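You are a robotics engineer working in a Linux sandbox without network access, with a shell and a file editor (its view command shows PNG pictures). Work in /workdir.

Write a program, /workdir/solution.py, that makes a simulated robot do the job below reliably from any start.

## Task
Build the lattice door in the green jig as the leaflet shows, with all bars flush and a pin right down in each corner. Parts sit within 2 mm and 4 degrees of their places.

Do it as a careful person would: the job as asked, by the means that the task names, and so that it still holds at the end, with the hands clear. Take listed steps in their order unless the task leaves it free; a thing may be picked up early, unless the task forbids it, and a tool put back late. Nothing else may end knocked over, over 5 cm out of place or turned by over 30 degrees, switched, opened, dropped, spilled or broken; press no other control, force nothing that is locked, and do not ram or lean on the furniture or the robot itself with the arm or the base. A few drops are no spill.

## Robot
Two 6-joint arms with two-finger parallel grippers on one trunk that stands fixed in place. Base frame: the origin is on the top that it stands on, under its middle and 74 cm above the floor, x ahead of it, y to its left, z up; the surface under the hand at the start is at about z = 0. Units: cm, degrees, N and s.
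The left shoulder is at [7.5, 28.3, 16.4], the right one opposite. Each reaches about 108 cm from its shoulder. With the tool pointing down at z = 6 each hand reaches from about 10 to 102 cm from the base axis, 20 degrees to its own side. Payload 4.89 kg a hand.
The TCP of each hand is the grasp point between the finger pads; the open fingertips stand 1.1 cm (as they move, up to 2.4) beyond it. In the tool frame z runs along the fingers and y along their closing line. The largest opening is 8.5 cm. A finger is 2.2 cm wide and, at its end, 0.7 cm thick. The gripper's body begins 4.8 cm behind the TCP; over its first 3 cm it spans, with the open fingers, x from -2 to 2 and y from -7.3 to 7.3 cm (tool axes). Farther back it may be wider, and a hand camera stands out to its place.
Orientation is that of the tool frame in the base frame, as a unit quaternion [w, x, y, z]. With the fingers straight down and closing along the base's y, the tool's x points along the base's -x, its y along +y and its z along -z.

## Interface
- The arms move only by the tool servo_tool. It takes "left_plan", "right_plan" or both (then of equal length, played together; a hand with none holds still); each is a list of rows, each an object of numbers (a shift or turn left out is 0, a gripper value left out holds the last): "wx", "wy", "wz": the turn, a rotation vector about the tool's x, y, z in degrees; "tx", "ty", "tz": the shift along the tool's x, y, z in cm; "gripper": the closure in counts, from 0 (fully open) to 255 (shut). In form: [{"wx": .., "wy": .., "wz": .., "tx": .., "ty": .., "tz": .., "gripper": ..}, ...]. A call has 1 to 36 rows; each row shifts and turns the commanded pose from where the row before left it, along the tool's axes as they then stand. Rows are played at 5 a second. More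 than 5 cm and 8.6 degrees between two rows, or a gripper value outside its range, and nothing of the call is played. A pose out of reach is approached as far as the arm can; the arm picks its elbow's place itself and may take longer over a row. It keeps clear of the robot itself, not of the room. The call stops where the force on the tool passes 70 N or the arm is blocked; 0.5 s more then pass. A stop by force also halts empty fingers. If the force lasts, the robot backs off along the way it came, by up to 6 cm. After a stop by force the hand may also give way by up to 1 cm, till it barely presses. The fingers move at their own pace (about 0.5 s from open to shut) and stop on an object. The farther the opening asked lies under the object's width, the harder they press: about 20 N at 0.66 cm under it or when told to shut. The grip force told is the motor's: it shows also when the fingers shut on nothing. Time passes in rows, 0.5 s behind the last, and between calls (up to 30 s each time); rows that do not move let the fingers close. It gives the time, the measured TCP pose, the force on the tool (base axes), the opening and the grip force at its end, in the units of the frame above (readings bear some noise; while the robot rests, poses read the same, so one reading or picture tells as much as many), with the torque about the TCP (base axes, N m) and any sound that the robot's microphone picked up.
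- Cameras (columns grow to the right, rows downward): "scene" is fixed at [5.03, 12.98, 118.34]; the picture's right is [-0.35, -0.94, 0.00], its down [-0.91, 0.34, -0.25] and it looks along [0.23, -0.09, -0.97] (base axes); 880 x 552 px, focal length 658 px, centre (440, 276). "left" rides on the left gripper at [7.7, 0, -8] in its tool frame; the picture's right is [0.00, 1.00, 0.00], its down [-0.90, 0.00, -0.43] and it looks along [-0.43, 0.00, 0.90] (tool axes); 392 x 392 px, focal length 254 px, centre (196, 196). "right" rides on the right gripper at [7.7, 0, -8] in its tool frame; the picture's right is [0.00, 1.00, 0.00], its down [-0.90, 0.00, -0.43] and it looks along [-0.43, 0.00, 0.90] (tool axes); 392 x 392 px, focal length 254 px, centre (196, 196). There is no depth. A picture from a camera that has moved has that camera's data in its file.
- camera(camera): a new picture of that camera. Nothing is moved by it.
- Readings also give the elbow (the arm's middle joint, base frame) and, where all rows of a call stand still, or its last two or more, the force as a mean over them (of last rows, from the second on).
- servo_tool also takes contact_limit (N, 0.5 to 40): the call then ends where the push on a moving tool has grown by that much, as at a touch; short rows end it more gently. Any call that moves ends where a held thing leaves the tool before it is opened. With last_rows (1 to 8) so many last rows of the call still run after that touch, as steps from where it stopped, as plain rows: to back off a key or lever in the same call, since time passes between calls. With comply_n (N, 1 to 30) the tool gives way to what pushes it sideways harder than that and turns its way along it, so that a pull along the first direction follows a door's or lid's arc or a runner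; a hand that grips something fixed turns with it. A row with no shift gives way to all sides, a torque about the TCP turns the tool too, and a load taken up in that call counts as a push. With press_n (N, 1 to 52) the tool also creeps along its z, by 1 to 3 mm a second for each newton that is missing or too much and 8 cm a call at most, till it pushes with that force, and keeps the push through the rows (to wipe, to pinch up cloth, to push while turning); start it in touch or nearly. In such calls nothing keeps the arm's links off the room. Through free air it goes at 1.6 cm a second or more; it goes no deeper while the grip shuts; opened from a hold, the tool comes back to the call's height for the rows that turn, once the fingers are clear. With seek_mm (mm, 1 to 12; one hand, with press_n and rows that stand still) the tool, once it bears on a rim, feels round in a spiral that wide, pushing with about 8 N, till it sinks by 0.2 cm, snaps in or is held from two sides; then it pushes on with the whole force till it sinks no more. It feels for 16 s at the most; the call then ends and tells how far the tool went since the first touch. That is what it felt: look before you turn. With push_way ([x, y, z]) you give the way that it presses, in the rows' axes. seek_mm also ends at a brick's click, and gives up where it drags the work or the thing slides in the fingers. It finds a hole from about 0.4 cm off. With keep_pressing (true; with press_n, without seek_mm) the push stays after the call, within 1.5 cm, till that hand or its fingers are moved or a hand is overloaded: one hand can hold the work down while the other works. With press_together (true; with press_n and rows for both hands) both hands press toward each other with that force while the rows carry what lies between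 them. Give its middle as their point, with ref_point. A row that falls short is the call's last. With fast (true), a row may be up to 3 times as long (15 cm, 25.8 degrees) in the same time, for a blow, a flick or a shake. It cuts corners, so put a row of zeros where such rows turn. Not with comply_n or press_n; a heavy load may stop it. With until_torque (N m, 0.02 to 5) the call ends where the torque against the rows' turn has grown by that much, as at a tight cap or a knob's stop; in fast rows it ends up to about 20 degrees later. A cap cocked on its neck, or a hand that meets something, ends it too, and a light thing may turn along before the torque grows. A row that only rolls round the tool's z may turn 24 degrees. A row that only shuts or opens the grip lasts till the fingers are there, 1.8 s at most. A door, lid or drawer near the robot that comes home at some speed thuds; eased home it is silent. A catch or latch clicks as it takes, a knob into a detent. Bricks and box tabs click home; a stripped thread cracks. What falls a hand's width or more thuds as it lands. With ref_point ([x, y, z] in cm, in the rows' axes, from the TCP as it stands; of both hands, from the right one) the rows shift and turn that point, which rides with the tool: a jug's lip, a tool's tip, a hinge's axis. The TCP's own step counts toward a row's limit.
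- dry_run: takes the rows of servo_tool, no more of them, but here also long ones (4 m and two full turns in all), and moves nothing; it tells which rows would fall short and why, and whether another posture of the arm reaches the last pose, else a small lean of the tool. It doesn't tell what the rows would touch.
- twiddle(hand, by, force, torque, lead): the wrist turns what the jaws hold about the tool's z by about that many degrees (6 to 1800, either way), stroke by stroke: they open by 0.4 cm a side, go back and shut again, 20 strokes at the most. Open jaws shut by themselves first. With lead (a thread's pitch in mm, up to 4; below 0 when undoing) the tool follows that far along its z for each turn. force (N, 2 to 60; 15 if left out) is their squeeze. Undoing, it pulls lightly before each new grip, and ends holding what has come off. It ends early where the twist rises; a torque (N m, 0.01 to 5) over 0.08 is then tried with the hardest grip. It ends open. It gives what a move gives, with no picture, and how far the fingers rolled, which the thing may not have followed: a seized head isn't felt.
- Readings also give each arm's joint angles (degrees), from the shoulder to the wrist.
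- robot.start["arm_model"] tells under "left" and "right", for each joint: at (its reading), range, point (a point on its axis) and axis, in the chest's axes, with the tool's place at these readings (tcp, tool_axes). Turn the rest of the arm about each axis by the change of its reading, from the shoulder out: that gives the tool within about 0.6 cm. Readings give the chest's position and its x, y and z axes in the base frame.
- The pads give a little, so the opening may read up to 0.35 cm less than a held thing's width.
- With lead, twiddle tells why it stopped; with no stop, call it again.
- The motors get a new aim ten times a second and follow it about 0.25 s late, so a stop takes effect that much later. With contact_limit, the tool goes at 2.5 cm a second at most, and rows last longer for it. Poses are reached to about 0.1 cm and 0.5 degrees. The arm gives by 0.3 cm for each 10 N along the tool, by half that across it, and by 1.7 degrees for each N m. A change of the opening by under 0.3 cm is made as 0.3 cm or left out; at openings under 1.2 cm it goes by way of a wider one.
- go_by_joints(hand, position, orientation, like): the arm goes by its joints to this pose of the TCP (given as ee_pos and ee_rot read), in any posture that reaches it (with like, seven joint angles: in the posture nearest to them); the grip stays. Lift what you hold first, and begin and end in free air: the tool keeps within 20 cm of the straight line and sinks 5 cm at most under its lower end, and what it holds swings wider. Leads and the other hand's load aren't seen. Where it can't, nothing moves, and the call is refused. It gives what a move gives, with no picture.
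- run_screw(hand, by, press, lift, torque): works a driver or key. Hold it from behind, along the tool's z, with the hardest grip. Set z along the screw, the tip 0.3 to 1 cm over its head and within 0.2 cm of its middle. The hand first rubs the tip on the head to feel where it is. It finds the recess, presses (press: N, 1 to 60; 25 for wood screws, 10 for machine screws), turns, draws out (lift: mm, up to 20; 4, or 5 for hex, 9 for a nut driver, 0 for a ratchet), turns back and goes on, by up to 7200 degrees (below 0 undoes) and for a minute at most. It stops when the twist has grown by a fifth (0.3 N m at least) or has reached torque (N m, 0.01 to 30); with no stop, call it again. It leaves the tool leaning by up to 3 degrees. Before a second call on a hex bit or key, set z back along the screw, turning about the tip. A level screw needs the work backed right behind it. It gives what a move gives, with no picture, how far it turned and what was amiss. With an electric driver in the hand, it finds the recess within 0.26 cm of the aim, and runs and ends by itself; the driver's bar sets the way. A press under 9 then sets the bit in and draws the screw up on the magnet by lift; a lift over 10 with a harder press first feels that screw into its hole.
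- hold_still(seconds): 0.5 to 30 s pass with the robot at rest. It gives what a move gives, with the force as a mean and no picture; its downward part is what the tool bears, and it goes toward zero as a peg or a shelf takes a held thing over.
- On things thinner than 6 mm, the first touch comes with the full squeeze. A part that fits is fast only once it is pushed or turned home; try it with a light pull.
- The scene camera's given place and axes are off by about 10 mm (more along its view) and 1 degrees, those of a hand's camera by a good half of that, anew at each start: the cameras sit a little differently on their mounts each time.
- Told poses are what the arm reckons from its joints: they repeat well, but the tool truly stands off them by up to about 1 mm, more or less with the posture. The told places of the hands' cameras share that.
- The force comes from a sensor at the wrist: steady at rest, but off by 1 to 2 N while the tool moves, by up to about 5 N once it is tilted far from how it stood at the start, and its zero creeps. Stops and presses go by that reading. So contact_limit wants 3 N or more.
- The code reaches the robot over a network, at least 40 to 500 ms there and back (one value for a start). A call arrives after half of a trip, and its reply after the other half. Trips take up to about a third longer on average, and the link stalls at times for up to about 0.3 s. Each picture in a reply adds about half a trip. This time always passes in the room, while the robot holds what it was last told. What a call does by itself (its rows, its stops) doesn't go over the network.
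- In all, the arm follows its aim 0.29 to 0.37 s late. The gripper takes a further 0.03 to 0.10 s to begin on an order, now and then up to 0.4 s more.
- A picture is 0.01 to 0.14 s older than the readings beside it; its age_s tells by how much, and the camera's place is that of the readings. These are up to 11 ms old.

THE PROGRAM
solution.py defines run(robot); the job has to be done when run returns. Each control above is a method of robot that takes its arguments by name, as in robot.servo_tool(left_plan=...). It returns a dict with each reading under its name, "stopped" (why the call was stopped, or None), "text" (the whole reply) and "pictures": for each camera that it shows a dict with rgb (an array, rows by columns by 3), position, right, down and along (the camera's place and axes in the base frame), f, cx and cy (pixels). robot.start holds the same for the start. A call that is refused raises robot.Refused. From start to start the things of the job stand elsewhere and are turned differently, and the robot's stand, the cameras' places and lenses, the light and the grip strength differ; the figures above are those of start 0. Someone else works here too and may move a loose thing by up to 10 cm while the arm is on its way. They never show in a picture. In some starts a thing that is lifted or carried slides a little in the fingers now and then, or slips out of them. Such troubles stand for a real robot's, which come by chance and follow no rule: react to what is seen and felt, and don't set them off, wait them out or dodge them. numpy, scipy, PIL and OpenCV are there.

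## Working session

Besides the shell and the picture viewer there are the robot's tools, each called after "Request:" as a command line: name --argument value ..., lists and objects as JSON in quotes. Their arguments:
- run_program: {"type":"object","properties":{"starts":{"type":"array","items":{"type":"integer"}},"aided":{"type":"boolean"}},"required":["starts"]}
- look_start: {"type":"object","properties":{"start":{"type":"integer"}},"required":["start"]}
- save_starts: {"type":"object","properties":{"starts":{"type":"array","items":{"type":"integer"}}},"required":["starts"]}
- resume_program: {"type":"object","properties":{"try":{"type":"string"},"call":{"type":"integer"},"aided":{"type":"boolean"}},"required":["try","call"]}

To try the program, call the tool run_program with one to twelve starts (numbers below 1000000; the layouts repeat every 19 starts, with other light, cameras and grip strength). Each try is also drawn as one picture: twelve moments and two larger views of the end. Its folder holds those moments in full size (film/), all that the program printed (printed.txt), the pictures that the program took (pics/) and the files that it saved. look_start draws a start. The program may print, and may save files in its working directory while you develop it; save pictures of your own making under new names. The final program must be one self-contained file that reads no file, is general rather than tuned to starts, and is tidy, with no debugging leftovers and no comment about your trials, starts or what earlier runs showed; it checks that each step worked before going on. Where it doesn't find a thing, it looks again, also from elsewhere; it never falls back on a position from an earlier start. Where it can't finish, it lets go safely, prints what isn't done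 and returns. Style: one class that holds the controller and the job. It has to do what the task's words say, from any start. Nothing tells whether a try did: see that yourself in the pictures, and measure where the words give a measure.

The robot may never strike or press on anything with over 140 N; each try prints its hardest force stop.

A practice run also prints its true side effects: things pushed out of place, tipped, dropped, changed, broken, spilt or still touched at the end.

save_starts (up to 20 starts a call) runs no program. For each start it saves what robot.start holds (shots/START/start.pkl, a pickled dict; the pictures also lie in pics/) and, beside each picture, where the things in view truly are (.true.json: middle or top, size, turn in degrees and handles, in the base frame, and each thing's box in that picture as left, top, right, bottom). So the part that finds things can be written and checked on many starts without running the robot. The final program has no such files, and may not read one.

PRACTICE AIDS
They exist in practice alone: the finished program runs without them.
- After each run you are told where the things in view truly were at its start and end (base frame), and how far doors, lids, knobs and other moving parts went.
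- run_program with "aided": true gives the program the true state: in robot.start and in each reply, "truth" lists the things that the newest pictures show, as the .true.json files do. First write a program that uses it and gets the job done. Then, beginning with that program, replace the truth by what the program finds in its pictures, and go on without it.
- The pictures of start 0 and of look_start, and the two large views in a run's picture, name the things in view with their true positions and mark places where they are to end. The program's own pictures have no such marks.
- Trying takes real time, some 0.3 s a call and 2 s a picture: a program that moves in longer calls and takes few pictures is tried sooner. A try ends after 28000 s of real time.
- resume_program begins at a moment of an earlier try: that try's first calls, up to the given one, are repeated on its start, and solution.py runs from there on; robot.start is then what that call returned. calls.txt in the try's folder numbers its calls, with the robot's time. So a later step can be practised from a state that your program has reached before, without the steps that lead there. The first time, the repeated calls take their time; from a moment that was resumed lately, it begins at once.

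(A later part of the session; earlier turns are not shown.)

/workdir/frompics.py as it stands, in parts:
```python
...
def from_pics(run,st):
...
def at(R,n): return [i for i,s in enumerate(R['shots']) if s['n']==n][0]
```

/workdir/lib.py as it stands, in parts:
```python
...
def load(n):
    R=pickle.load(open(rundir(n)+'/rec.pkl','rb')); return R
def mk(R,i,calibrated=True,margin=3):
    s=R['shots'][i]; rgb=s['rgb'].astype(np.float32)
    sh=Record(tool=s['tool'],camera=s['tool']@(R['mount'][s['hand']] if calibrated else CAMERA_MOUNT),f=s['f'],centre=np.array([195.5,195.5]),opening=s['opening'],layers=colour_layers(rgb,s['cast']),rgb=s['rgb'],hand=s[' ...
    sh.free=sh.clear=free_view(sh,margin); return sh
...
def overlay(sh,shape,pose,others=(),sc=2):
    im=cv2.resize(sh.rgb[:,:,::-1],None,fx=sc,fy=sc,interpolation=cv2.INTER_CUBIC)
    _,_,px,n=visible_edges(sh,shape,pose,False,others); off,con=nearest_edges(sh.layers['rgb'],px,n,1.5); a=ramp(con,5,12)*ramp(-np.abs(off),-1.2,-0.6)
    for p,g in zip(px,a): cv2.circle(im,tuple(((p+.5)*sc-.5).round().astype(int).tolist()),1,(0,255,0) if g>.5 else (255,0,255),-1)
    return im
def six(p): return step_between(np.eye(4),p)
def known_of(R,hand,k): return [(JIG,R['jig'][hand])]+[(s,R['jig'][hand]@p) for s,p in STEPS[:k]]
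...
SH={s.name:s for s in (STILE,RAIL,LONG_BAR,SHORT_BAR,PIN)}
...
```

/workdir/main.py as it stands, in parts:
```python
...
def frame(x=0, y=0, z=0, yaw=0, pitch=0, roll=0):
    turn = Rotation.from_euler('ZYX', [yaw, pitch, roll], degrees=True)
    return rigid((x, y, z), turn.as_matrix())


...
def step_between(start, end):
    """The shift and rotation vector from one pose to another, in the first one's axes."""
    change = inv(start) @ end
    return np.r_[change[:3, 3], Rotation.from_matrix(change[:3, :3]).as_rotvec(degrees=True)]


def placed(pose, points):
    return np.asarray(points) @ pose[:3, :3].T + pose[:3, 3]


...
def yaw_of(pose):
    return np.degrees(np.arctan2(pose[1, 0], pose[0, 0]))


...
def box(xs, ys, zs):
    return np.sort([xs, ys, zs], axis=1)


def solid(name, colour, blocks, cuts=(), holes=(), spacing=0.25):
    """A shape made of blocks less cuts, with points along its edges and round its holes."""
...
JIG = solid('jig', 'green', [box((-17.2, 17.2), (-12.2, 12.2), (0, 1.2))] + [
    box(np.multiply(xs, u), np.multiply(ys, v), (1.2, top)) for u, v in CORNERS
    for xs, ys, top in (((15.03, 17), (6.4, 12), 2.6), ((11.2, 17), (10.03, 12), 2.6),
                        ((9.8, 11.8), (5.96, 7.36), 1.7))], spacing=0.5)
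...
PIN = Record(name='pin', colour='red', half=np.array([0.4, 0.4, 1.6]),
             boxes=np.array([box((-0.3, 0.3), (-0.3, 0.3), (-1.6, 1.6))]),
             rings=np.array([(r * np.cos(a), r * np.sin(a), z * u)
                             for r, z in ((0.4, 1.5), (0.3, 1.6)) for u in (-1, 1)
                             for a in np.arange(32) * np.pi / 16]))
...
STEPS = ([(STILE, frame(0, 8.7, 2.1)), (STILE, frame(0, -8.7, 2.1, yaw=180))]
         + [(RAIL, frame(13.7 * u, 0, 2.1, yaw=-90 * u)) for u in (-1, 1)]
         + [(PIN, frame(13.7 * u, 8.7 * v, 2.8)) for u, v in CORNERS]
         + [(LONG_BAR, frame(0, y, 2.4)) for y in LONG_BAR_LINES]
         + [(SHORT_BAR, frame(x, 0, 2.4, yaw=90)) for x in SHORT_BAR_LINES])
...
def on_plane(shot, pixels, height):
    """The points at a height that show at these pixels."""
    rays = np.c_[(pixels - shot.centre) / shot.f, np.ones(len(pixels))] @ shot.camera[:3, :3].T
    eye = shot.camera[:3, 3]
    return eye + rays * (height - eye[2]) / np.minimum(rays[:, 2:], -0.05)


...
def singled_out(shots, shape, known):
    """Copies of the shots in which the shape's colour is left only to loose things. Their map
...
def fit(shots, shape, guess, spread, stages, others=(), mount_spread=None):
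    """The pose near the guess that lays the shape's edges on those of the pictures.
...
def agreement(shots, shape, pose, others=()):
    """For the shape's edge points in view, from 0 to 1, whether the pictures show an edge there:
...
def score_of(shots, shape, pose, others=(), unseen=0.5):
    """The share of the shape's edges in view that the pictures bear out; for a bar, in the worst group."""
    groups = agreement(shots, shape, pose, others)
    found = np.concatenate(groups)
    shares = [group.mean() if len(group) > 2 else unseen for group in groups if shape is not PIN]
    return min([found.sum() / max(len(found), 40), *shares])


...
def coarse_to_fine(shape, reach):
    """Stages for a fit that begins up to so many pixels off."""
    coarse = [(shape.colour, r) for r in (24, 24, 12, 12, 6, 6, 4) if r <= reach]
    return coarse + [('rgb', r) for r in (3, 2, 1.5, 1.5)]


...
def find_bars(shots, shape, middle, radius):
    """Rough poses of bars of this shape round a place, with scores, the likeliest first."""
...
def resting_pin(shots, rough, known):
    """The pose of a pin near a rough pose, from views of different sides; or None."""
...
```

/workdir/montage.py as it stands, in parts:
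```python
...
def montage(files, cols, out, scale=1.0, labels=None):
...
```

View /workdir/view/m.png

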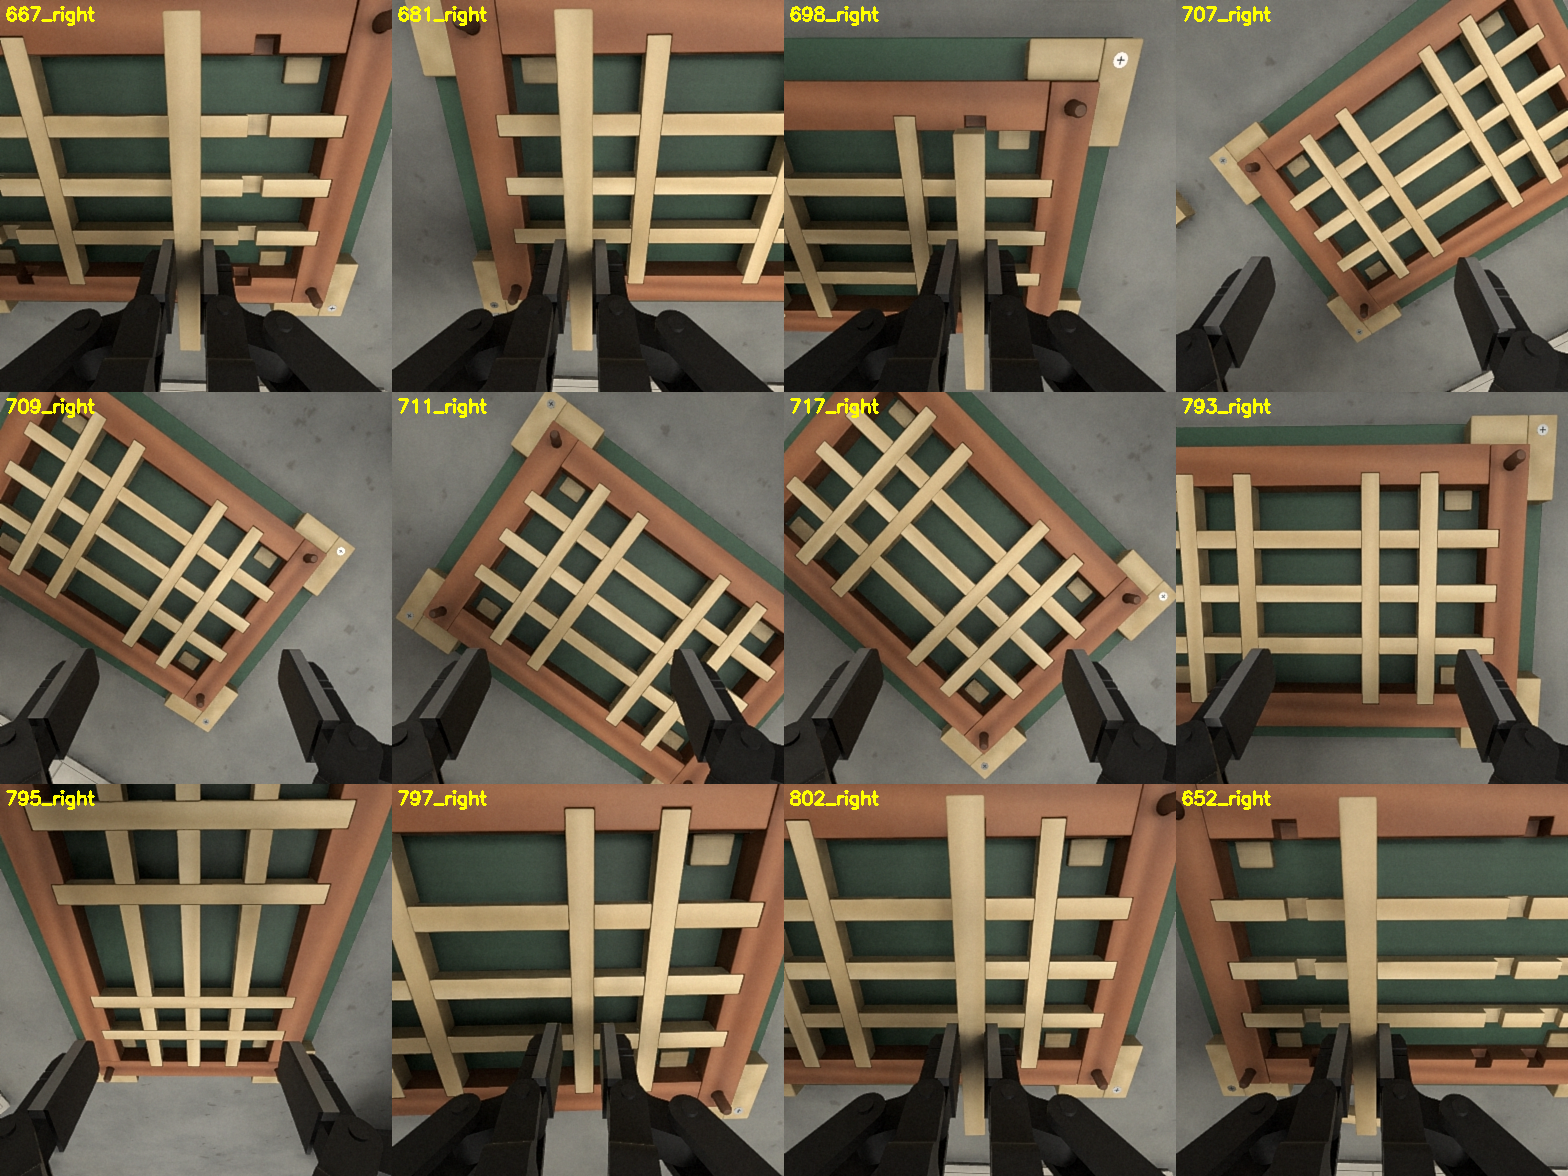

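```bash
cd /workdir && ls runs | awk -F_start '{print $2%19, $0}' | sort -n | awk '{a[$1]=a[$1]" "$2} END{for(k in a) print k":"a[k]}' | sort -n | cut -c1-200; cat lib.py; cat exp/plain.py; cat build.sh
```

```text
0: 002_start0 003_start0 004_start0 005_start0 005_start19 006_start0 007_start0 008_start0 009_start0 010_start0 011_start0 023_start1083 025_start38
1: 010_start1 011_start1 017_start20 025_start39
2: 010_start2 011_start2 013_start2 017_start21 025_start40
3: 010_start3 016_start3 017_start22 023_start1067 025_start41
4: 011_start4 016_start4 017_start23 025_start42
5: 011_start5 017_start24 025_start43
6: 016_start6 017_start25
7: 011_start7 016_start7 017_start26 023_start1090 024_start1090
8: 011_start8 017_start27 023_start1015
9: 011_start9 016_start9 017_start28
10: 016_start10 017_start29
11: 011_start11 017_start30 023_start1037
12: 011_start12 016_start12 017_start31
13: 016_start13 023_start1096 025_start32
14: 011_start14 012_start14 016_start14 023_start1059 025_start33
15: 016_start15 025_start34
16: 011_start16 012_start16 014_start16 015_start16 025_start35
17: 016_start17 023_start1024 025_start36
18: 016_start18 023_start1006 023_start1025 023_start1063 023_start1082 025_start37
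import pickle,time,glob,sys
exec(open('/workdir/main.py').read().replace('def run(robot)','def run_(robot)'))
from montage import montage
np.set_printoptions(precision=3,suppress=True,linewidth=190)
def rundir(n): return glob.glob('/workdir/runs/%03d_*'%n)[0] if isinstance(n,int) else '/workdir/runs/%03d_start%d'%n
def load(n):
    R=pickle.load(open(rundir(n)+'/rec.pkl','rb')); return R
def mk(R,i,calibrated=True,margin=3):
    s=R['shots'][i]; rgb=s['rgb'].astype(np.float32)
    sh=Record(tool=s['tool'],camera=s['tool']@(R['mount'][s['hand']] if calibrated else CAMERA_MOUNT),f=s['f'],centre=np.array([195.5,195.5]),opening=s['opening'],layers=colour_layers(rgb,s['cast']),rgb=s['rgb'],hand=s['hand'])
    sh.free=sh.clear=free_view(sh,margin); return sh
def show(R,idx,cols=5,scale=0.7,out='view/m.png'):
    montage([R['shots'][i]['rgb'][:,:,::-1].copy() for i in idx],cols,out,scale,list(idx))
def overlay(sh,shape,pose,others=(),sc=2):
    im=cv2.resize(sh.rgb[:,:,::-1],None,fx=sc,fy=sc,interpolation=cv2.INTER_CUBIC)
    _,_,px,n=visible_edges(sh,shape,pose,False,others); off,con=nearest_edges(sh.layers['rgb'],px,n,1.5); a=ramp(con,5,12)*ramp(-np.abs(off),-1.2,-0.6)
    for p,g in zip(px,a): cv2.circle(im,tuple(((p+.5)*sc-.5).round().astype(int).tolist()),1,(0,255,0) if g>.5 else (255,0,255),-1)
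    return im
def six(p): return step_between(np.eye(4),p)
def known_of(R,hand,k): return [(JIG,R['jig'][hand])]+[(s,R['jig'][hand]@p) for s,p in STEPS[:k]]
def fl(found): return [(round(float(a),2),*p[:2,3].round(1).tolist(),int(round(yaw_of(p)))) for a,p in found]
NAMES={'stile':'long frame stile','rail':'short frame rail','long bar':'long lattice bar','short bar':'short lattice bar','pin':'corner pin'}
SH={s.name:s for s in (STILE,RAIL,LONG_BAR,SHORT_BAR,PIN)}
def truth_near(s,name,p):
    c=[t for t in s['truth'] or [] if t['name']==NAMES[name]]
    return min(c,key=lambda t:norm(np.array(t.get('centre') or t.get('middle'))-p)) if c else None

def experiment(job):
    LatticeDoor.run(job)
#!/bin/bash
cd /workdir
cat src/a_geometry.py src/b_vision.py src/c_find.py src/d_motion.py src/e_job.py > main.py
if [ "$1" = final ]; then python strip.py; else cat main.py src/z_dev.py ${1:-exp/plain.py} > solution.py; fi
python -m py_compile solution.py
```

```bash
cd /workdir && cat > i1.py <<'EOF'
exec(open('/workdir/frompics.py').read())
from multiprocessing import Pool
def job(a):
    run,st=a
    R=load(a) if run==23 else from_pics(run,st)
    n=len(R['shots']); out=[]
    # inspection pair: two successive shots aimed at jig (-7,0) and (7,0)
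    for i in range(n-2,n-45,-1):
        s=R['shots'][i]; h=s['hand']; jig=R['jig'][h]
        aim=[placed(inv(jig),on_plane(Record(camera=R['shots'][j]['tool']@R['mount'][h],f=254,centre=np.zeros(2)),np.zeros((1,2)),3)[0]) for j in (i,i+1)]
        if abs(abs(aim[0][0])-7)<1 and abs(aim[0][1])<1 and abs(aim[1][0]+aim[0][0])<1.5 and abs(aim[1][1])<1: break
    else: return a,None
    shots=[mk(R,i),mk(R,i+1)]
    for k,(shape,place) in enumerate(STEPS):
        target=jig@place; others=[x for j,x in enumerate(known_of(R,h,15)) if j!=k+1]
        pose=fit(shots,shape,target,(0.05,0.05,0.1,0.3,0.5,0.2),coarse_to_fine(shape,0),others)
        g=agreement(shots,shape,pose,others)
        out.append((shape.name,[round(float(x.mean()),2) if len(x) else -1 for x in g],[len(x) for x in g],round(float(np.concatenate(g).mean()),2),step_between(target,pose)))
    return a,(i,n,out)
if __name__=='__main__':
    A=[(25,s) for s in range(32,44)]+[(23,s) for s in (1024,1096,1083,1082,1063,1015,1059,1090,1067,1037,1006,1025)]
    res=Pool(6).map(job,A); pickle.dump(res,open('i1.pkl','wb'))
    for a,r in res:
        if r is None: print(a,'none'); continue
        i,n,out=r; line=[]
        for name in SH:
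            o=[x for x in out if x[0]==name]
            line.append('%s L%.2f X%.2f all%.2f'%(name[:5],min(x[1][0] for x in o),min(min(v for v in x[1][1:]+[1] if v>=0) for x in o),min(x[3] for x in o)))
        print(a,n-i,' | '.join(line))
EOF
nproc; time python i1.py
```

```text
2
(25, 32) 2 stile L0.95 X0.54 all0.88 | rail L0.88 X0.78 all0.87 | long  L0.82 X0.86 all0.83 | short L0.93 X0.58 all0.90 | pin L0.91 X0.51 all0.81
(25, 33) 2 stile L0.92 X0.68 all0.87 | rail L0.93 X0.72 all0.89 | long  L0.98 X0.85 all0.95 | short L0.90 X0.95 all0.90 | pin L0.90 X0.68 all0.87
(25, 34) 2 stile L0.90 X0.68 all0.84 | rail L0.93 X0.61 all0.86 | long  L0.82 X0.77 all0.82 | short L0.88 X0.33 all0.87 | pin L1.00 X0.69 all0.88
(25, 35) 34 stile L0.95 X0.71 all0.91 | rail L0.87 X0.77 all0.85 | long  L0.89 X0.68 all0.87 | short L0.89 X0.81 all0.89 | pin L0.98 X0.73 all0.90
(25, 36) 2 stile L0.90 X0.68 all0.85 | rail L0.91 X0.74 all0.89 | long  L0.75 X0.82 all0.77 | short L0.87 X0.90 all0.88 | pin L0.96 X0.75 all0.90
(25, 37) 2 stile L0.94 X0.73 all0.91 | rail L0.90 X0.74 all0.86 | long  L0.86 X0.84 all0.86 | short L0.88 X0.83 all0.89 | pin L0.92 X0.71 all0.88
(25, 38) 2 stile L0.95 X0.71 all0.90 | rail L0.91 X0.74 all0.89 | long  L0.98 X0.66 all0.92 | short L0.89 X0.51 all0.88 | pin L0.92 X0.69 all0.88
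(25, 39) 2 stile L0.91 X0.63 all0.85 | rail L0.92 X0.69 all0.87 | long  L0.95 X0.87 all0.94 | short L0.92 X0.87 all0.92 | pin L0.97 X0.93 all0.97
(25, 40) 2 stile L0.93 X0.66 all0.88 | rail L0.90 X0.71 all0.86 | long  L0.93 X0.83 all0.92 | short L0.88 X0.38 all0.86 | pin L0.99 X0.68 all0.87
(25, 41) 3 stile L0.93 X0.60 all0.89 | rail L0.82 X0.81 all0.83 | long  L0.94 X0.83 all0.92 | short L0.87 X0.64 all0.86 | pin L0.96 X0.75 all0.90
(25, 42) 2 stile L0.93 X0.62 all0.86 | rail L0.87 X0.64 all0.86 | long  L0.88 X0.78 all0.87 | short L0.89 X0.62 all0.87 | pin L0.98 X0.80 all0.94
(25, 43) 2 stile L0.94 X0.56 all0.88 | rail L0.90 X0.79 all0.88 | long  L0.94 X0.86 all0.93 | short L0.90 X0.68 all0.90 | pin L0.85 X0.75 all0.90
(23, 1024) 2 stile L0.93 X0.61 all0.89 | rail L0.88 X0.80 all0.87 | long  L0.87 X0.56 all0.87 | short L0.88 X0.79 all0.88 | pin L1.00 X0.81 all0.93
(23, 1096) 2 stile L0.97 X0.64 all0.91 | rail L0.94 X0.80 all0.91 | long  L0.95 X0.86 all0.93 | short L0.89 X0.60 all0.89 | pin L0.93 X0.61 all0.82
(23, 1083) 2 stile L0.93 X0.65 all0.86 | rail L0.86 X0.78 all0.84 | long  L0.81 X0.82 all0.82 | short L0.88 X0.77 all0.88 | pin L0.97 X0.62 all0.86
(23, 1082) 5 stile L0.94 X0.52 all0.87 | rail L0.81 X0.80 all0.82 | long  L0.91 X0.69 all0.87 | short L0.88 X0.36 all0.85 | pin L0.76 X0.28 all0.58
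(23, 1063) 2 stile L0.93 X0.64 all0.86 | rail L0.86 X0.77 all0.84 | long  L0.78 X0.84 all0.80 | short L0.87 X0.62 all0.86 | pin L0.98 X0.54 all0.82
(23, 1015) 2 stile L0.92 X0.64 all0.86 | rail L0.91 X0.75 all0.88 | long  L0.69 X0.75 all0.70 | short L0.85 X0.83 all0.85 | pin L0.96 X0.24 all0.71
(23, 1059) 2 stile L0.84 X0.55 all0.79 | rail L0.86 X0.68 all0.85 | long  L0.68 X0.69 all0.70 | short L0.87 X0.82 all0.88 | pin L0.97 X0.56 all0.83
(23, 1090) 3 stile L0.93 X0.64 all0.89 | rail L0.95 X0.72 all0.89 | long  L0.96 X0.84 all0.95 | short L0.94 X0.36 all0.93 | pin L0.94 X0.76 all0.90
(23, 1067) 2 stile L0.93 X0.59 all0.89 | rail L0.90 X0.83 all0.88 | long  L0.97 X0.86 all0.95 | short L0.90 X0.50 all0.90 | pin L0.89 X0.75 all0.90
(23, 1037) 2 stile L0.91 X0.66 all0.86 | rail L0.91 X0.77 all0.88 | long  L0.96 X0.68 all0.90 | short L0.87 X0.70 all0.86 | pin L0.91 X0.88 all0.94
(23, 1006) 2 stile L0.93 X0.68 all0.87 | rail L0.89 X0.72 all0.86 | long  L0.94 X0.64 all0.89 | short L0.88 X0.68 all0.89 | pin L0.92 X0.56 all0.83
(23, 1025) 2 stile L0.94 X0.63 all0.87 | rail L0.94 X0.78 all0.89 | long  L0.93 X0.85 all0.92 | short L0.91 X0.75 all0.90 | pin L0.93 X0.69 all0.88
real	1m40.596s
user	3m7.643s
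sys	0m5.356s
```

```bash
cd /workdir && sed -n 150,200p runs/025_start35/calls.txt | tr '\n' ';'; echo; python - <<'EOF'
import json,glob
for d in glob.glob('/workdir/shots/*'):
    k=int(d.split('/')[-1])
    if k%19==16:
        seen=set()
        for f in glob.glob(d+'/pics/*.true.json'):
            for t in json.load(open(f)):
                if t['name']=='corner pin' and t['centre'][2]<1.5 and str(t['centre']) not in seen: seen.add(str(t['centre'])); print(k,{a:b for a,b in t.items() if a!='box'})
EOF
grep -n "grasp\|STOPPED\|seen\|== done\|late" runs/015_start16/log.txt | cut -c1-170 | head -60
```

```text
150 352.2 s camera;151 353.0 s dry_run;152 357.1 s servo_tool;153 357.5 s camera;154 358.9 s dry_run;155 359.4 s dry_run;156 361.2 s servo_tool;157 361.6 s camera;158 366.1 s servo_tool;159 367.6 s servo_tool;160 368.0 s dry_run;161 372.1 s servo_tool;162 372.5 s camera;163 373.2 s dry_run;164 376.9 s servo_tool;165 377.3 s camera;166 379.2 s dry_run;167 379.7 s dry_run;168 385.4 s servo_tool;169 385.8 s camera;170 390.3 s servo_tool;171 391.8 s servo_tool;172 392.3 s dry_run;173 399.0 s servo_tool;174 399.4 s camera;175 400.1 s dry_run;176 405.0 s servo_tool;177 405.4 s camera;178 407.2 s dry_run;179 407.6 s dry_run;180 413.3 s servo_tool;181 413.7 s camera;182 418.1 s servo_tool;183 419.6 s servo_tool;184 420.0 s dry_run;185 420.5 s dry_run;186 422.8 s servo_tool;187 423.2 s camera;188 423.9 s dry_run;189 428.8 s servo_tool;190 429.2 s camera;191 431.0 s dry_run;192 431.4 s dry_run;193 433.5 s servo_tool;194 433.9 s camera;195 438.4 s servo_tool;196 439.9 s servo_tool;197 440.3 s dry_run;198 440.7 s dry_run;199 441.2 s dry_run;200 441.6 s dry_run;
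8:    seen [ 16.167 -39.927   1.601   0.002   0.005 -38.142] 0.95
10:    grasp 9.955895069848326 [ -1.166   1.166  -2.225  14.127  34.106 -43.479]
14:    late look [ 0.018  0.024 -0.003  0.008  0.045 -0.   ] 0.9970895728303326
16:    at grasp [ 0.033 -0.015 -0.034 -0.203  0.144  0.171]
31:== done pin at call 191 (real 83 s, cpu 3 s)
41:    seen [ 43.699  13.718   1.599   0.      0.    -42.109] 0.95
42:    grasp 23.46085044870367 [ -0.    -0.    -2.83  -0.     0.   -15.  ]
45:    late look [ 0.    -0.008 -0.005  0.002  0.002 -0.   ] 0.45
46:  #34 l[9] {'contact_limit': 6} t=347 p=[43.63, 13.72, 5.45] F=[-0.1, -1.0, 0.8] T=[0.11, -0.09, 0.0] w=1.44/0.0 STOPPED stopped in row 8 (left hand): the force on the
53:    seen [  43.668   13.701    1.597    0.       0.    -105.454] 0.9
54:    grasp 24.16678561113575 [ -0.     0.    -2.83   0.     0.   150.  ]
57:    late look [ 0.004  0.021 -0.011 -0.003  0.002 -0.   ] 0.2871306428530564
68:    seen [ 43.696  13.707   1.599   0.      0.    -68.365] 0.95
69:    grasp 22.78737862388725 [ -0.    -0.    -2.83  -0.     0.   -60.  ]
72:    late look [ 0.013 -0.004 -0.003 -0.001  0.004  0.   ] 0.45
73:  #52 l[9] {'contact_limit': 6} t=381 p=[43.71, 13.6, 5.44] F=[0.2, -1.1, 1.1] T=[0.15, -0.03, 0.02] w=1.52/0.0 STOPPED stopped in row 8 (left hand): the force on the 
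88:    seen [  24.014  -29.212    1.993    0.004    0.    -179.694] 0.73
90:    grasp 1.5120297640829705 [   0.495    0.      -2.778   18.815    0.    -179.014]
94:    late look [ 0.002 -0.004 -0.025  0.006  0.041  0.   ] 0.7397629836343794
96:    at grasp [-0.004 -0.005  0.036 -0.046 -0.022  0.07 ]
109:== done pin at call 247 (real 279 s, cpu 10 s)
116:    seen [ 24.02  -32.801   1.993  -0.004   0.    166.368] 0.75
118:    grasp 1.789638793500695 [  0.429  -0.247  -2.778 -15.691   4.204 149.287]
122:    late look [-0.     0.006 -0.023 -0.018  0.04   0.   ] 0.7411556546647969
124:    at grasp [ 0.015  0.004  0.032 -0.117  0.318 -0.296]
137:== done pin at call 267 (real 381 s, cpu 12 s)
143:    seen [37.094 37.492  0.6    0.     0.001 -0.011] 0.89
144:    grasp 0.46867691245367027 [ 0.    0.   -1.98  0.    0.    0.  ]
147:    late look [ 0.004 -0.016 -0.001  0.002 -0.    -0.009] 0.5882352941176471
149:    at grasp [ 0.068  0.044  0.059  0.117  0.229 -0.134]
161:== done long bar at call 281 (real 613 s, cpu 18 s)
166:    seen [ 33.542  50.292   0.6    -0.     -0.001 -50.697] 0.85
168:    grasp 1.037886101106414 [  -0.     -0.     -1.98   -0.     -0.   -180.  ]
171:    late look [ 0.003 -0.01  -0.004  0.001  0.01   0.003] 0.7173485525098501
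173:    at grasp [ 0.024  0.054  0.016 -0.41  -0.051 -0.023]
187:== done long bar at call 298 (real 822 s, cpu 21 s)
191:    seen [ 42.155  34.15    0.6     0.      0.    179.96 ] 0.77
192:    grasp 0.3812864193370736 [  -0.     -0.     -1.98   -0.     -0.   -180.  ]
195:    late look [ 0.007 -0.006 -0.002 -0.001  0.015  0.025] 0.7550698684239231
197:    at grasp [-0.012 -0.006  0.028 -0.228 -0.214  0.1  ]
209:== done long bar at call 311 (real 998 s, cpu 24 s)
215:    seen [ 45.048 -51.689   0.6     0.      0.    -91.019] 1.0
216:    grasp 1.5980147443921477 [-1.9   0.   -1.98  0.    0.    0.  ]
219:    late look [ 0.03   0.009 -0.004 -0.     0.    -0.027] 0.9983762341814163
221:    at grasp [-0.012 -0.082 -0.004  0.245  0.241 -0.074]
226:  #153 r[9] {'contact_limit': 7} t=574 p=[36.96, -4.46, 4.83] F=[0.2, 0.3, 0.5] T=[-0.05, 0.04, 0.02] w=1.2/42.8 STOPPED stopped in row 9 (right hand): the force on t
235:== done short bar at call 326 (real 1245 s, cpu 30 s)
239:    seen [53.043  0.364  0.6   -0.     0.    80.29 ] 1.0
240:    grasp 1.590314477337654 [-1.9   0.   -1.98  0.    0.    0.  ]
243:    late look [-0.005  0.018 -0.008 -0.     0.008  0.004] 0.9934649446262763
245:    at grasp [ 0.107 -0.064 -0.028 -0.282  0.503 -0.3  ]
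260:== done short bar at call 341 (real 1324 s, cpu 33 s)
264:    seen [ 41.42  -36.015   0.6    -0.      0.     -2.725] 1.0
265:    grasp 1.2185753604704461 [-1.9   0.   -1.98  0.    0.    0.  ]
268:    late look [ 0.    -0.006 -0.005 -0.    -0.005 -0.025] 1.0
270:    at grasp [ 0.009  0.021  0.005 -0.003 -0.11   0.458]
275:  #182 r[9] {'contact_limit': 7} t=632 p=[36.97, -8.43, 4.91] F=[-0.4, 0.5, 1.0] T=[-0.06, -0.03, 0.02] w=1.2/42.7 STOPPED stopped in row 9 (right hand): the force on
284:== done short bar at call 355 (real 1414 s, cpu 35 s)
288:    seen [ 36.871 -30.762   0.6    -0.      0.      1.694] 1.0
289:    grasp 1.2939716845914588 [-1.9   0.   -1.98  0.    0.    0.  ]Traceback (most recent call last):
  File "<stdin>", line 8, in <module>
TypeError: string indices must be integers, not 'str'
```

```bash
cd /workdir && cat > i2.py <<'EOF'
exec(open('/workdir/frompics.py').read())
R=from_pics(25,35); h='right'; known=known_of(R,h,4)
lead=frame(21.3,-24,1.6)
ims=[]
for a,b,c in ((158,162,164),(169,173,177),(183,186,190),(196,199,203),(341,344,346),(351,354,359),(366,369,371),(379,382,401),(471,474,476),(481,485,496),(501,504,526)):
    shots=singled_out([mk(R,at(R,a)),mk(R,at(R,b))],PIN,known)
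    pose=resting_pin(shots,lead,known)
    tool=R['shots'][at(R,c)]['tool']
    g=inv(pose)@tool
    print(a,pose[:3,3],pose[:3,2],round(score_of(shots,PIN,pose,known),2),'tool',tool[:3,3],tool[:3,2],tool[:3,1])
    if a in(158,379): ims+=[overlay(s,PIN,pose,known) for s in shots]
montage(ims,2,'view/m.png',1.0,list(range(len(ims))))
# holder fit
HOLD=solid('holder','wood',[box((-7.7,7.7),(-1.8,1.8),(0,2))])
sh=[mk(R,at(R,n)) for n in (720,723,726,729,782,785,788,791)]
best=[]
for L in (7.5,7.7,8):
  for W in (1.5,1.7,1.8):
    for H in (1.6,1.8,2,2.2):
        S=solid('holder','wood',[box((-L,L),(-W,W),(0,H))])
        p=fit(sh[:4],S,frame(24,-31,0,90),(1,1,.001,.01,.01,1),coarse_to_fine(S,6))
        best.append((round(float(np.concatenate(agreement(sh[:4],S,p)).mean()),2),L,W,H,six(p).round(2).tolist()))
print(*sorted(best)[-4:],sep='\n')
EOF
python i2.py
```

```text
158 [ 21.294 -23.942   1.307] [0.717 0.011 0.697] 0.92 tool [ 25.834 -23.138   7.167] [-0.597 -0.109 -0.795] [ 0.329  0.871 -0.366]
169 [ 21.3   -23.932   1.262] [ 0.722 -0.001  0.692] 0.95 tool [ 25.702 -23.151   7.227] [-0.582 -0.107 -0.806] [-0.347 -0.864  0.365]
183 [ 21.296 -23.918   1.253] [ 0.723 -0.002  0.691] 0.92 tool [ 24.235 -23.192   7.301] [-0.405 -0.11  -0.908] [ 0.171  0.966 -0.194]
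196 [ 21.283 -23.927   1.275] [ 0.717 -0.008  0.697] 0.94 tool [ 24.171 -23.25    7.342] [-0.407 -0.103 -0.907] [-0.176 -0.966  0.189]
341 [ 21.317 -23.925   1.243] [0.722 0.007 0.692] 0.93 tool [ 24.395 -22.54    7.19 ] [-0.426 -0.207 -0.881] [ 0.326  0.873 -0.363]
351 [ 21.295 -23.922   1.247] [ 0.722 -0.004  0.692] 0.93 tool [ 24.257 -23.319   7.381] [-0.409 -0.099 -0.907] [-0.171 -0.968  0.182]
366 [ 21.042 -23.713   1.21 ] [ 0.783 -0.003  0.623] 0.96 tool [ 25.218 -22.208   7.191] [-0.525 -0.211 -0.824] [ 0.287  0.868 -0.405]
379 [ 20.814 -22.999   0.406] [-0.995 -0.099  0.   ] 0.86 tool [ 26.784 -22.376   7.136] [-0.66  -0.065 -0.748] [-0.102  0.995  0.004]
471 [ 20.801 -23.027   0.415] [-0.995 -0.099  0.   ] 0.94 tool [ 26.761 -22.464   7.173] [-0.666 -0.061 -0.743] [-0.097  0.995  0.005]
481 [ 20.805 -23.018   0.405] [-0.995 -0.098  0.   ] 0.96 tool [ 26.776 -22.377   7.223] [-0.665 -0.067 -0.744] [-0.098  0.995 -0.001]
501 [ 20.808 -23.008   0.404] [-0.995 -0.097  0.   ] 0.97 tool [ 26.824 -22.398   7.163] [-0.665 -0.066 -0.744] [-0.099  0.995  0.   ]
(0.59, 7.5, 1.8, 2, [23.97, -30.89, -0.0, 0.0, -0.0, 89.89])
(0.88, 8, 1.8, 1.6, [23.97, -31.3, 0.0, -0.0, -0.0, 89.93])
(0.9, 7.5, 1.8, 1.6, [23.98, -30.8, 0.0, -0.0, -0.0, 89.93])
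(0.92, 7.7, 1.8, 1.6, [23.98, -30.99, 0.0, -0.0, -0.0, 89.95])
```

View /workdir/view/m.png

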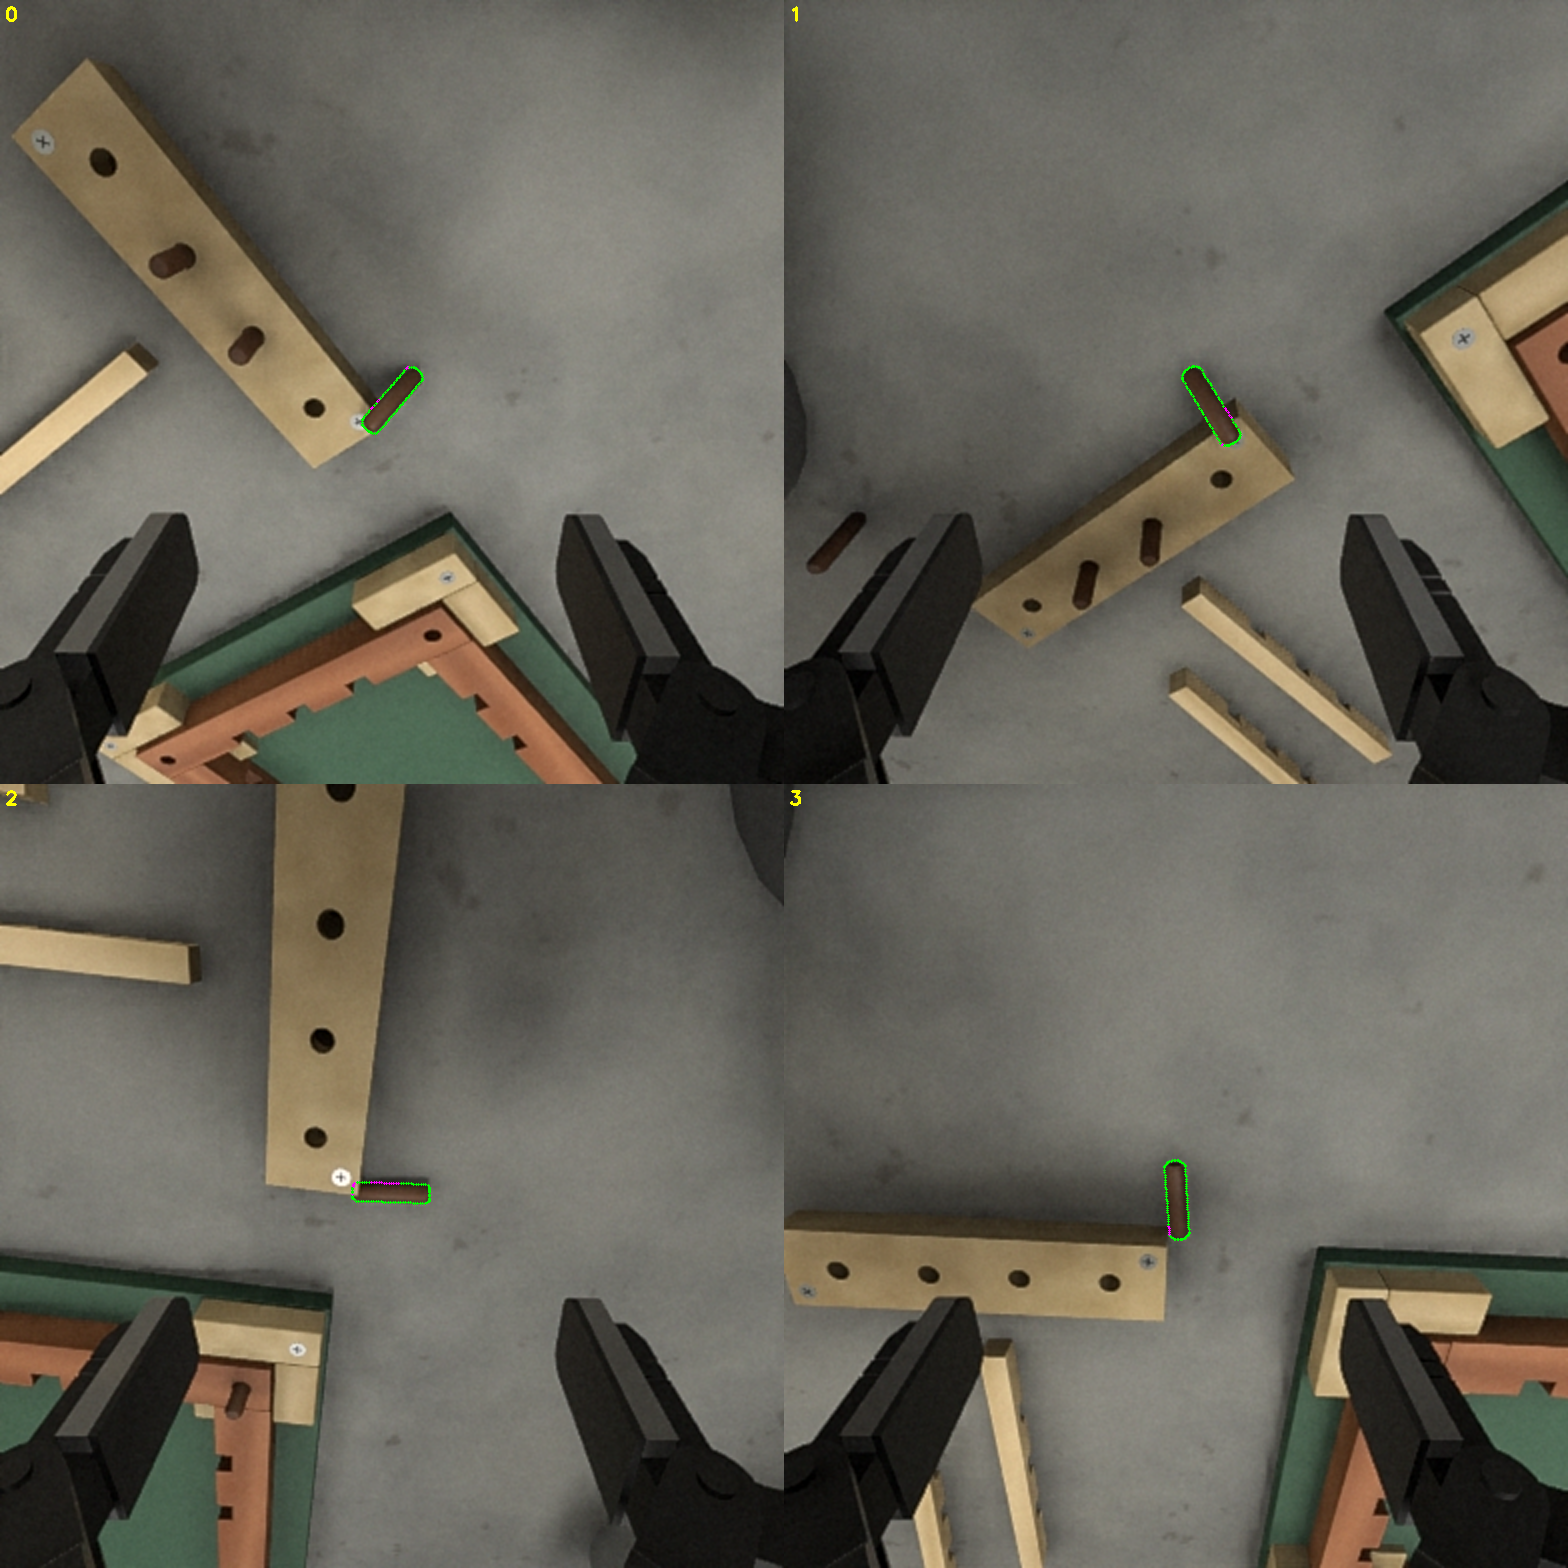

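```bash
cd /workdir && cp -r src old/src_v4 && cp solution.py old/final_2.py && cat stub.py | head -70; cat t3.py | head -60
```

```text
exec(open('lib.py').read())
class Stub:
    class Refused(Exception): pass
    def __init__(s):
        s.tool={h:PARKING[h].copy() for h in BASES}; s.w={h:8.53 for h in BASES}; s.block={h:0 for h in BASES}; s.start=s.reply(); s.verbose=True
    def reply(s):
        r={'stopped':None,'text':'ok'}
        for h in BASES:
            x,y,z,w=Rotation.from_matrix(s.tool[h][:3,:3]).as_quat()
            r[h+'_ee_pos']=s.tool[h][:3,3].tolist(); r[h+'_ee_rot']=[w,x,y,z]; r[h+'_grip_width']=s.w[h]; r[h+'_force']=[0,0,9]
        return r
    def servo_tool(s,**k):
        for h in BASES:
            rows=k.get(h+'_plan',[])
            assert len(rows)<=36
            for r in rows:
                v=np.array([r.get(n,0) for n in ('tx','ty','tz','wx','wy','wz')],float)
                assert norm(v[:3])<=5 and norm(v[3:])<=8.6,v
                s.tool[h]=s.tool[h]@pose_of(v)
                if 'gripper' in r: s.w[h]=max(8.53*(1-r['gripper']/255),s.block[h])
            if rows and s.verbose: print('  ',h,len(rows),unwound(h,s.tool[h]).round(1),round(s.w[h],2),{a:b for a,b in k.items() if 'plan' not in a})
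        return s.reply()
    def dry_run(s,**k): return {'text':'ok'}
def job_for(R,k,hand):
    st=Stub(); j=LatticeDoor(st); j.jig=R['jig']; j.mount=R['mount']; j.leaflet=R['leaflet']; j.table={'left':0,'right':0}; j.built=list(STEPS[:k]); j.hand=hand
    return j,st
def replay(j,R,idx):
    q=list(idx)
    def look(*a,**k): return mk(R,q.pop(0))
    j.look=look; j.shoot=lambda:look()
exec(open('stub.py').read())
R=load((10,1))
j,st=job_for(R,0,'left'); replay(j,R,[23]); t=time.time()
pose,shots=j.examine_bar(STILE,frame(36.4,38.4,0.9,-4)); print(time.time()-t); t=time.time()
g=j.choose_grasp(STILE,pose,shots,j.jig['left']@STEPS[0][1],[]); print(time.time()-t)
j,st=job_for(R,1,'left'); replay(j,R,[42,43]); t=time.time()
pose,shots=j.examine_bar(STILE,frame(25.8,14.6,0.9,132)); print(time.time()-t); t=time.time()
g=j.choose_grasp(STILE,pose,shots,j.jig['left']@STEPS[1][1],[]); print(time.time()-t)
j,st=job_for(R,0,'left'); print('drop view'); print(fl(find_parts(singled_out([mk(R,25)],STILE,j.known()),STILE,(31,25),24)))
R=load((10,0))
for idx,lead,k in (([37,38],(26.3,-24.8),4),([42,43],(24,-15.6),4),([51,52],(49.7,-8.3),4),([41,46],(43.7,-3.7),4)):
    j,st=job_for(R,k,'right'); replay(j,R,idx+idx[1:]); t=time.time()
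    r=j.examine_pin(frame(*lead,1.6)); print(time.time()-t); t=time.time()
    if r: g=j.choose_grasp(PIN,*r,j.jig['right']@STEPS[k][1],[]); print(time.time()-t)
print('hand over')
for shape,place in (STEPS[0],STEPS[2],STEPS[8],STEPS[11]):
  for roll in (90,180,270):
    j,st=job_for(R,0,'left'); st.verbose=roll==90 and shape is SHORT_BAR
    pose=frame(35,35,shape.half[1 if roll%180 else 2],10,roll=roll); sh=mk(R,14)
    sh.layers['red']*=0; sh.layers['wood']*=0
    g=j.choose_grasp(shape,pose,[sh],j.jig['left']@place,[]); j.travel(pose@g); st.w['left']=j.opening['left']=width_in(shape,g)
    j.load=Record(shape=shape,held=inv(g),source=pose); j.measure_load=lambda:True
    def close_on(tool,width): j.move(tool,2); st.w[j.hand]=j.opening[j.hand]=width; return True
    j.close_on=close_on
    for _ in range(4):
        if not can_seat(shape,inv(j.load.held)): j.hand_over()
    print(shape.name,roll,can_seat(shape,inv(j.load.held)))
j.set_down()
```

```bash
cd /workdir && cat > i3.py <<'EOF'
exec(open('/workdir/frompics.py').read())
from multiprocessing import Pool
HOLDER=solid('holder','wood',[box((-7.7,7.7),(-1.8,1.8),(-0.8,0.8))])
def job(a):
    run,st=a
    R=load(a) if run==23 else from_pics(run,st)
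    idx=[i for i,s in enumerate(R['shots']) if s['hand']=='right'][:13]
    idx=idx[:2]+idx[6:]
    shots=[mk(R,i) for i in idx]; jig=R['jig']['right']; known=[(JIG,jig)]
    t=time.time()
    sh=singled_out(shots,HOLDER,known)
    found=find_bars(sh,HOLDER,(35,0),68); t1=time.time()-t
    out=[]
    for sc,rough in found[:3]:
        p=fit(sh,HOLDER,rough,(1,1,0.003,0.03,0.03,2),coarse_to_fine(HOLDER,6))
        out.append((round(float(sc),2),(rough[:2,3]-jig[:2,3]).round(1).tolist(),(p[:2,3]-jig[:2,3]).round(2).tolist(),round(yaw_of(p),1),round(float(score_of(sh,HOLDER,p)),2)))
    print(a,round(t1,1),round(time.time()-t,1),out[0],[(o[0],o[-1]) for o in out[1:]],flush=True)
if __name__=='__main__':
    A=[(25,s) for s in range(32,44)]+[(23,s) for s in (1024,1096,1083,1082,1063,1015,1059,1090,1067,1037,1006,1025)]+[(17,s) for s in range(20,32)]
    Pool(2).map(job,A)
EOF
python i3.py | sed 's/np.float64//g'
```

```text
(25, 32) 3.3 3.4 (0.86, [-11.1, -30.9], [-11.02, -31.1], (-90.2), 0.0) []
(25, 37) 3.4 3.5 (0.84, [-11.1, -31.1], [-11.01, -30.98], (-90.0), 0.68) []
(25, 33) 3.1 3.3 (0.83, [-11.0, -31.1], [-10.99, -31.1], (-90.1), 0.38) []
(25, 38) 3.5 3.7 (0.82, [-11.0, -30.9], [-10.99, -31.06], (-90.0), 0.24) []
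(25, 34) 3.1 3.2 (0.85, [-10.9, -31.1], [-10.97, -31.05], (-90.0), 0.5) []
(25, 39) 3.2 3.4 (0.86, [-11.0, -30.9], [-10.99, -31.03], (-89.9), 0.48) []
(25, 35) 3.1 3.3 (0.85, [-11.1, -31.0], [-10.98, -31.0], (-90.2), 0.77) []
(25, 40) 3.0 3.1 (0.84, [-10.9, -31.0], [-10.96, -31.12], (-90.0), 0.36) []
(25, 36) 3.2 3.3 (0.86, [-11.0, -31.1], [-10.98, -31.11], (-90.0), 0.31) []
(25, 41) 3.2 3.4 (0.87, [-10.9, -31.0], [-10.99, -31.13], (-90.0), 0.2) []
(25, 42) 3.1 3.3 (0.82, [-11.1, -31.1], [-11.05, -31.16], (-90.3), 0.16) []
(23, 1082) 3.2 3.4 (0.83, [-11.0, -31.1], [-11.01, -31.16], (-89.9), 0.15) []
(25, 43) 3.0 3.1 (0.82, [-11.1, -30.9], [-11.02, -31.13], (-90.1), 0.15) []
(23, 1063) 3.2 3.4 (0.87, [-11.1, -31.1], [-11.04, -31.12], (-90.1), 0.28) []
(23, 1024) 3.1 3.3 (0.86, [-11.1, -31.1], [-10.98, -31.07], (-90.1), 0.48) []
(23, 1015) 3.0 3.1 (0.84, [-10.9, -30.9], [-11.0, -31.06], (-90.0), 0.69) []
(23, 1096) 3.3 3.4 (0.82, [-11.0, -30.9], [-11.01, -31.13], (-90.1), 0.62) []
(23, 1059) 3.2 3.4 (0.88, [-11.1, -30.9], [-11.07, -31.09], (-90.4), 0.37) []
(23, 1083) 3.2 3.3 (0.86, [-10.9, -30.9], [-10.92, -31.01], (-89.8), 0.6) []
(23, 1090) 3.3 3.4 (0.83, [-10.9, -30.9], [-10.99, -30.99], (-89.9), 0.57) []
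(23, 1067) 3.1 3.2 (0.84, [-11.0, -30.9], [-10.94, -30.96], (-90.0), 0.45) []
(23, 1037) 3.4 3.6 (0.82, [-10.9, -31.1], [-11.0, -31.08], (-90.2), 0.36) []
(23, 1006) 3.1 3.2 (0.84, [-11.1, -30.9], [-10.97, -31.11], (-89.9), 0.18) []
(17, 21) 3.5 3.7 (0.85, [-10.9, -30.9], [-11.02, -31.12], (-90.1), 0.19) [(0.15, 0.5)]
(23, 1025) 3.3 3.4 (0.82, [-10.9, -30.9], [-10.96, -31.1], (-90.0), 0.17) []
(17, 22) 3.3 3.4 (0.87, [-11.1, -30.9], [-10.96, -31.06], (-90.0), 0.6) []
(17, 20) 3.1 3.3 (0.84, [-10.9, -31.0], [-10.96, -31.1], (-90.0), 0.34) []
(17, 26) 2.9 3.1 (0.85, [-10.9, -31.0], [-10.99, -31.1], (-90.1), 0.31) []
(17, 23) 3.0 3.1 (0.77, [-11.0, -31.0], [-11.01, -31.1], (-90.3), 0.76) []
(17, 24) 3.2 3.3 (0.86, [-11.0, -30.9], [-11.04, -31.13], (-90.1), 0.12) []
(17, 27) 3.6 4.0 (0.83, [-11.1, -30.9], [-11.06, -31.02], (-90.1), 0.46) [(0.44, 0.05), (0.26, 0.14)]
(17, 28) 3.1 3.2 (0.83, [-10.9, -31.0], [-10.96, -31.11], (-89.9), 0.24) []
(17, 25) 2.9 3.0 (0.85, [-11.0, -31.1], [-11.02, -31.06], (-90.1), 0.46) []
(17, 29) 2.9 3.0 (0.88, [-11.1, -30.9], [-10.98, -30.94], (-90.1), 0.51) []
(17, 31) 2.9 3.1 (0.84, [-10.9, -31.1], [-10.99, -31.06], (-90.0), 0.74) []
(17, 30) 3.0 3.2 (0.84, [-11.1, -31.1], [-11.15, -31.04], (-90.2), 0.69) []
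```

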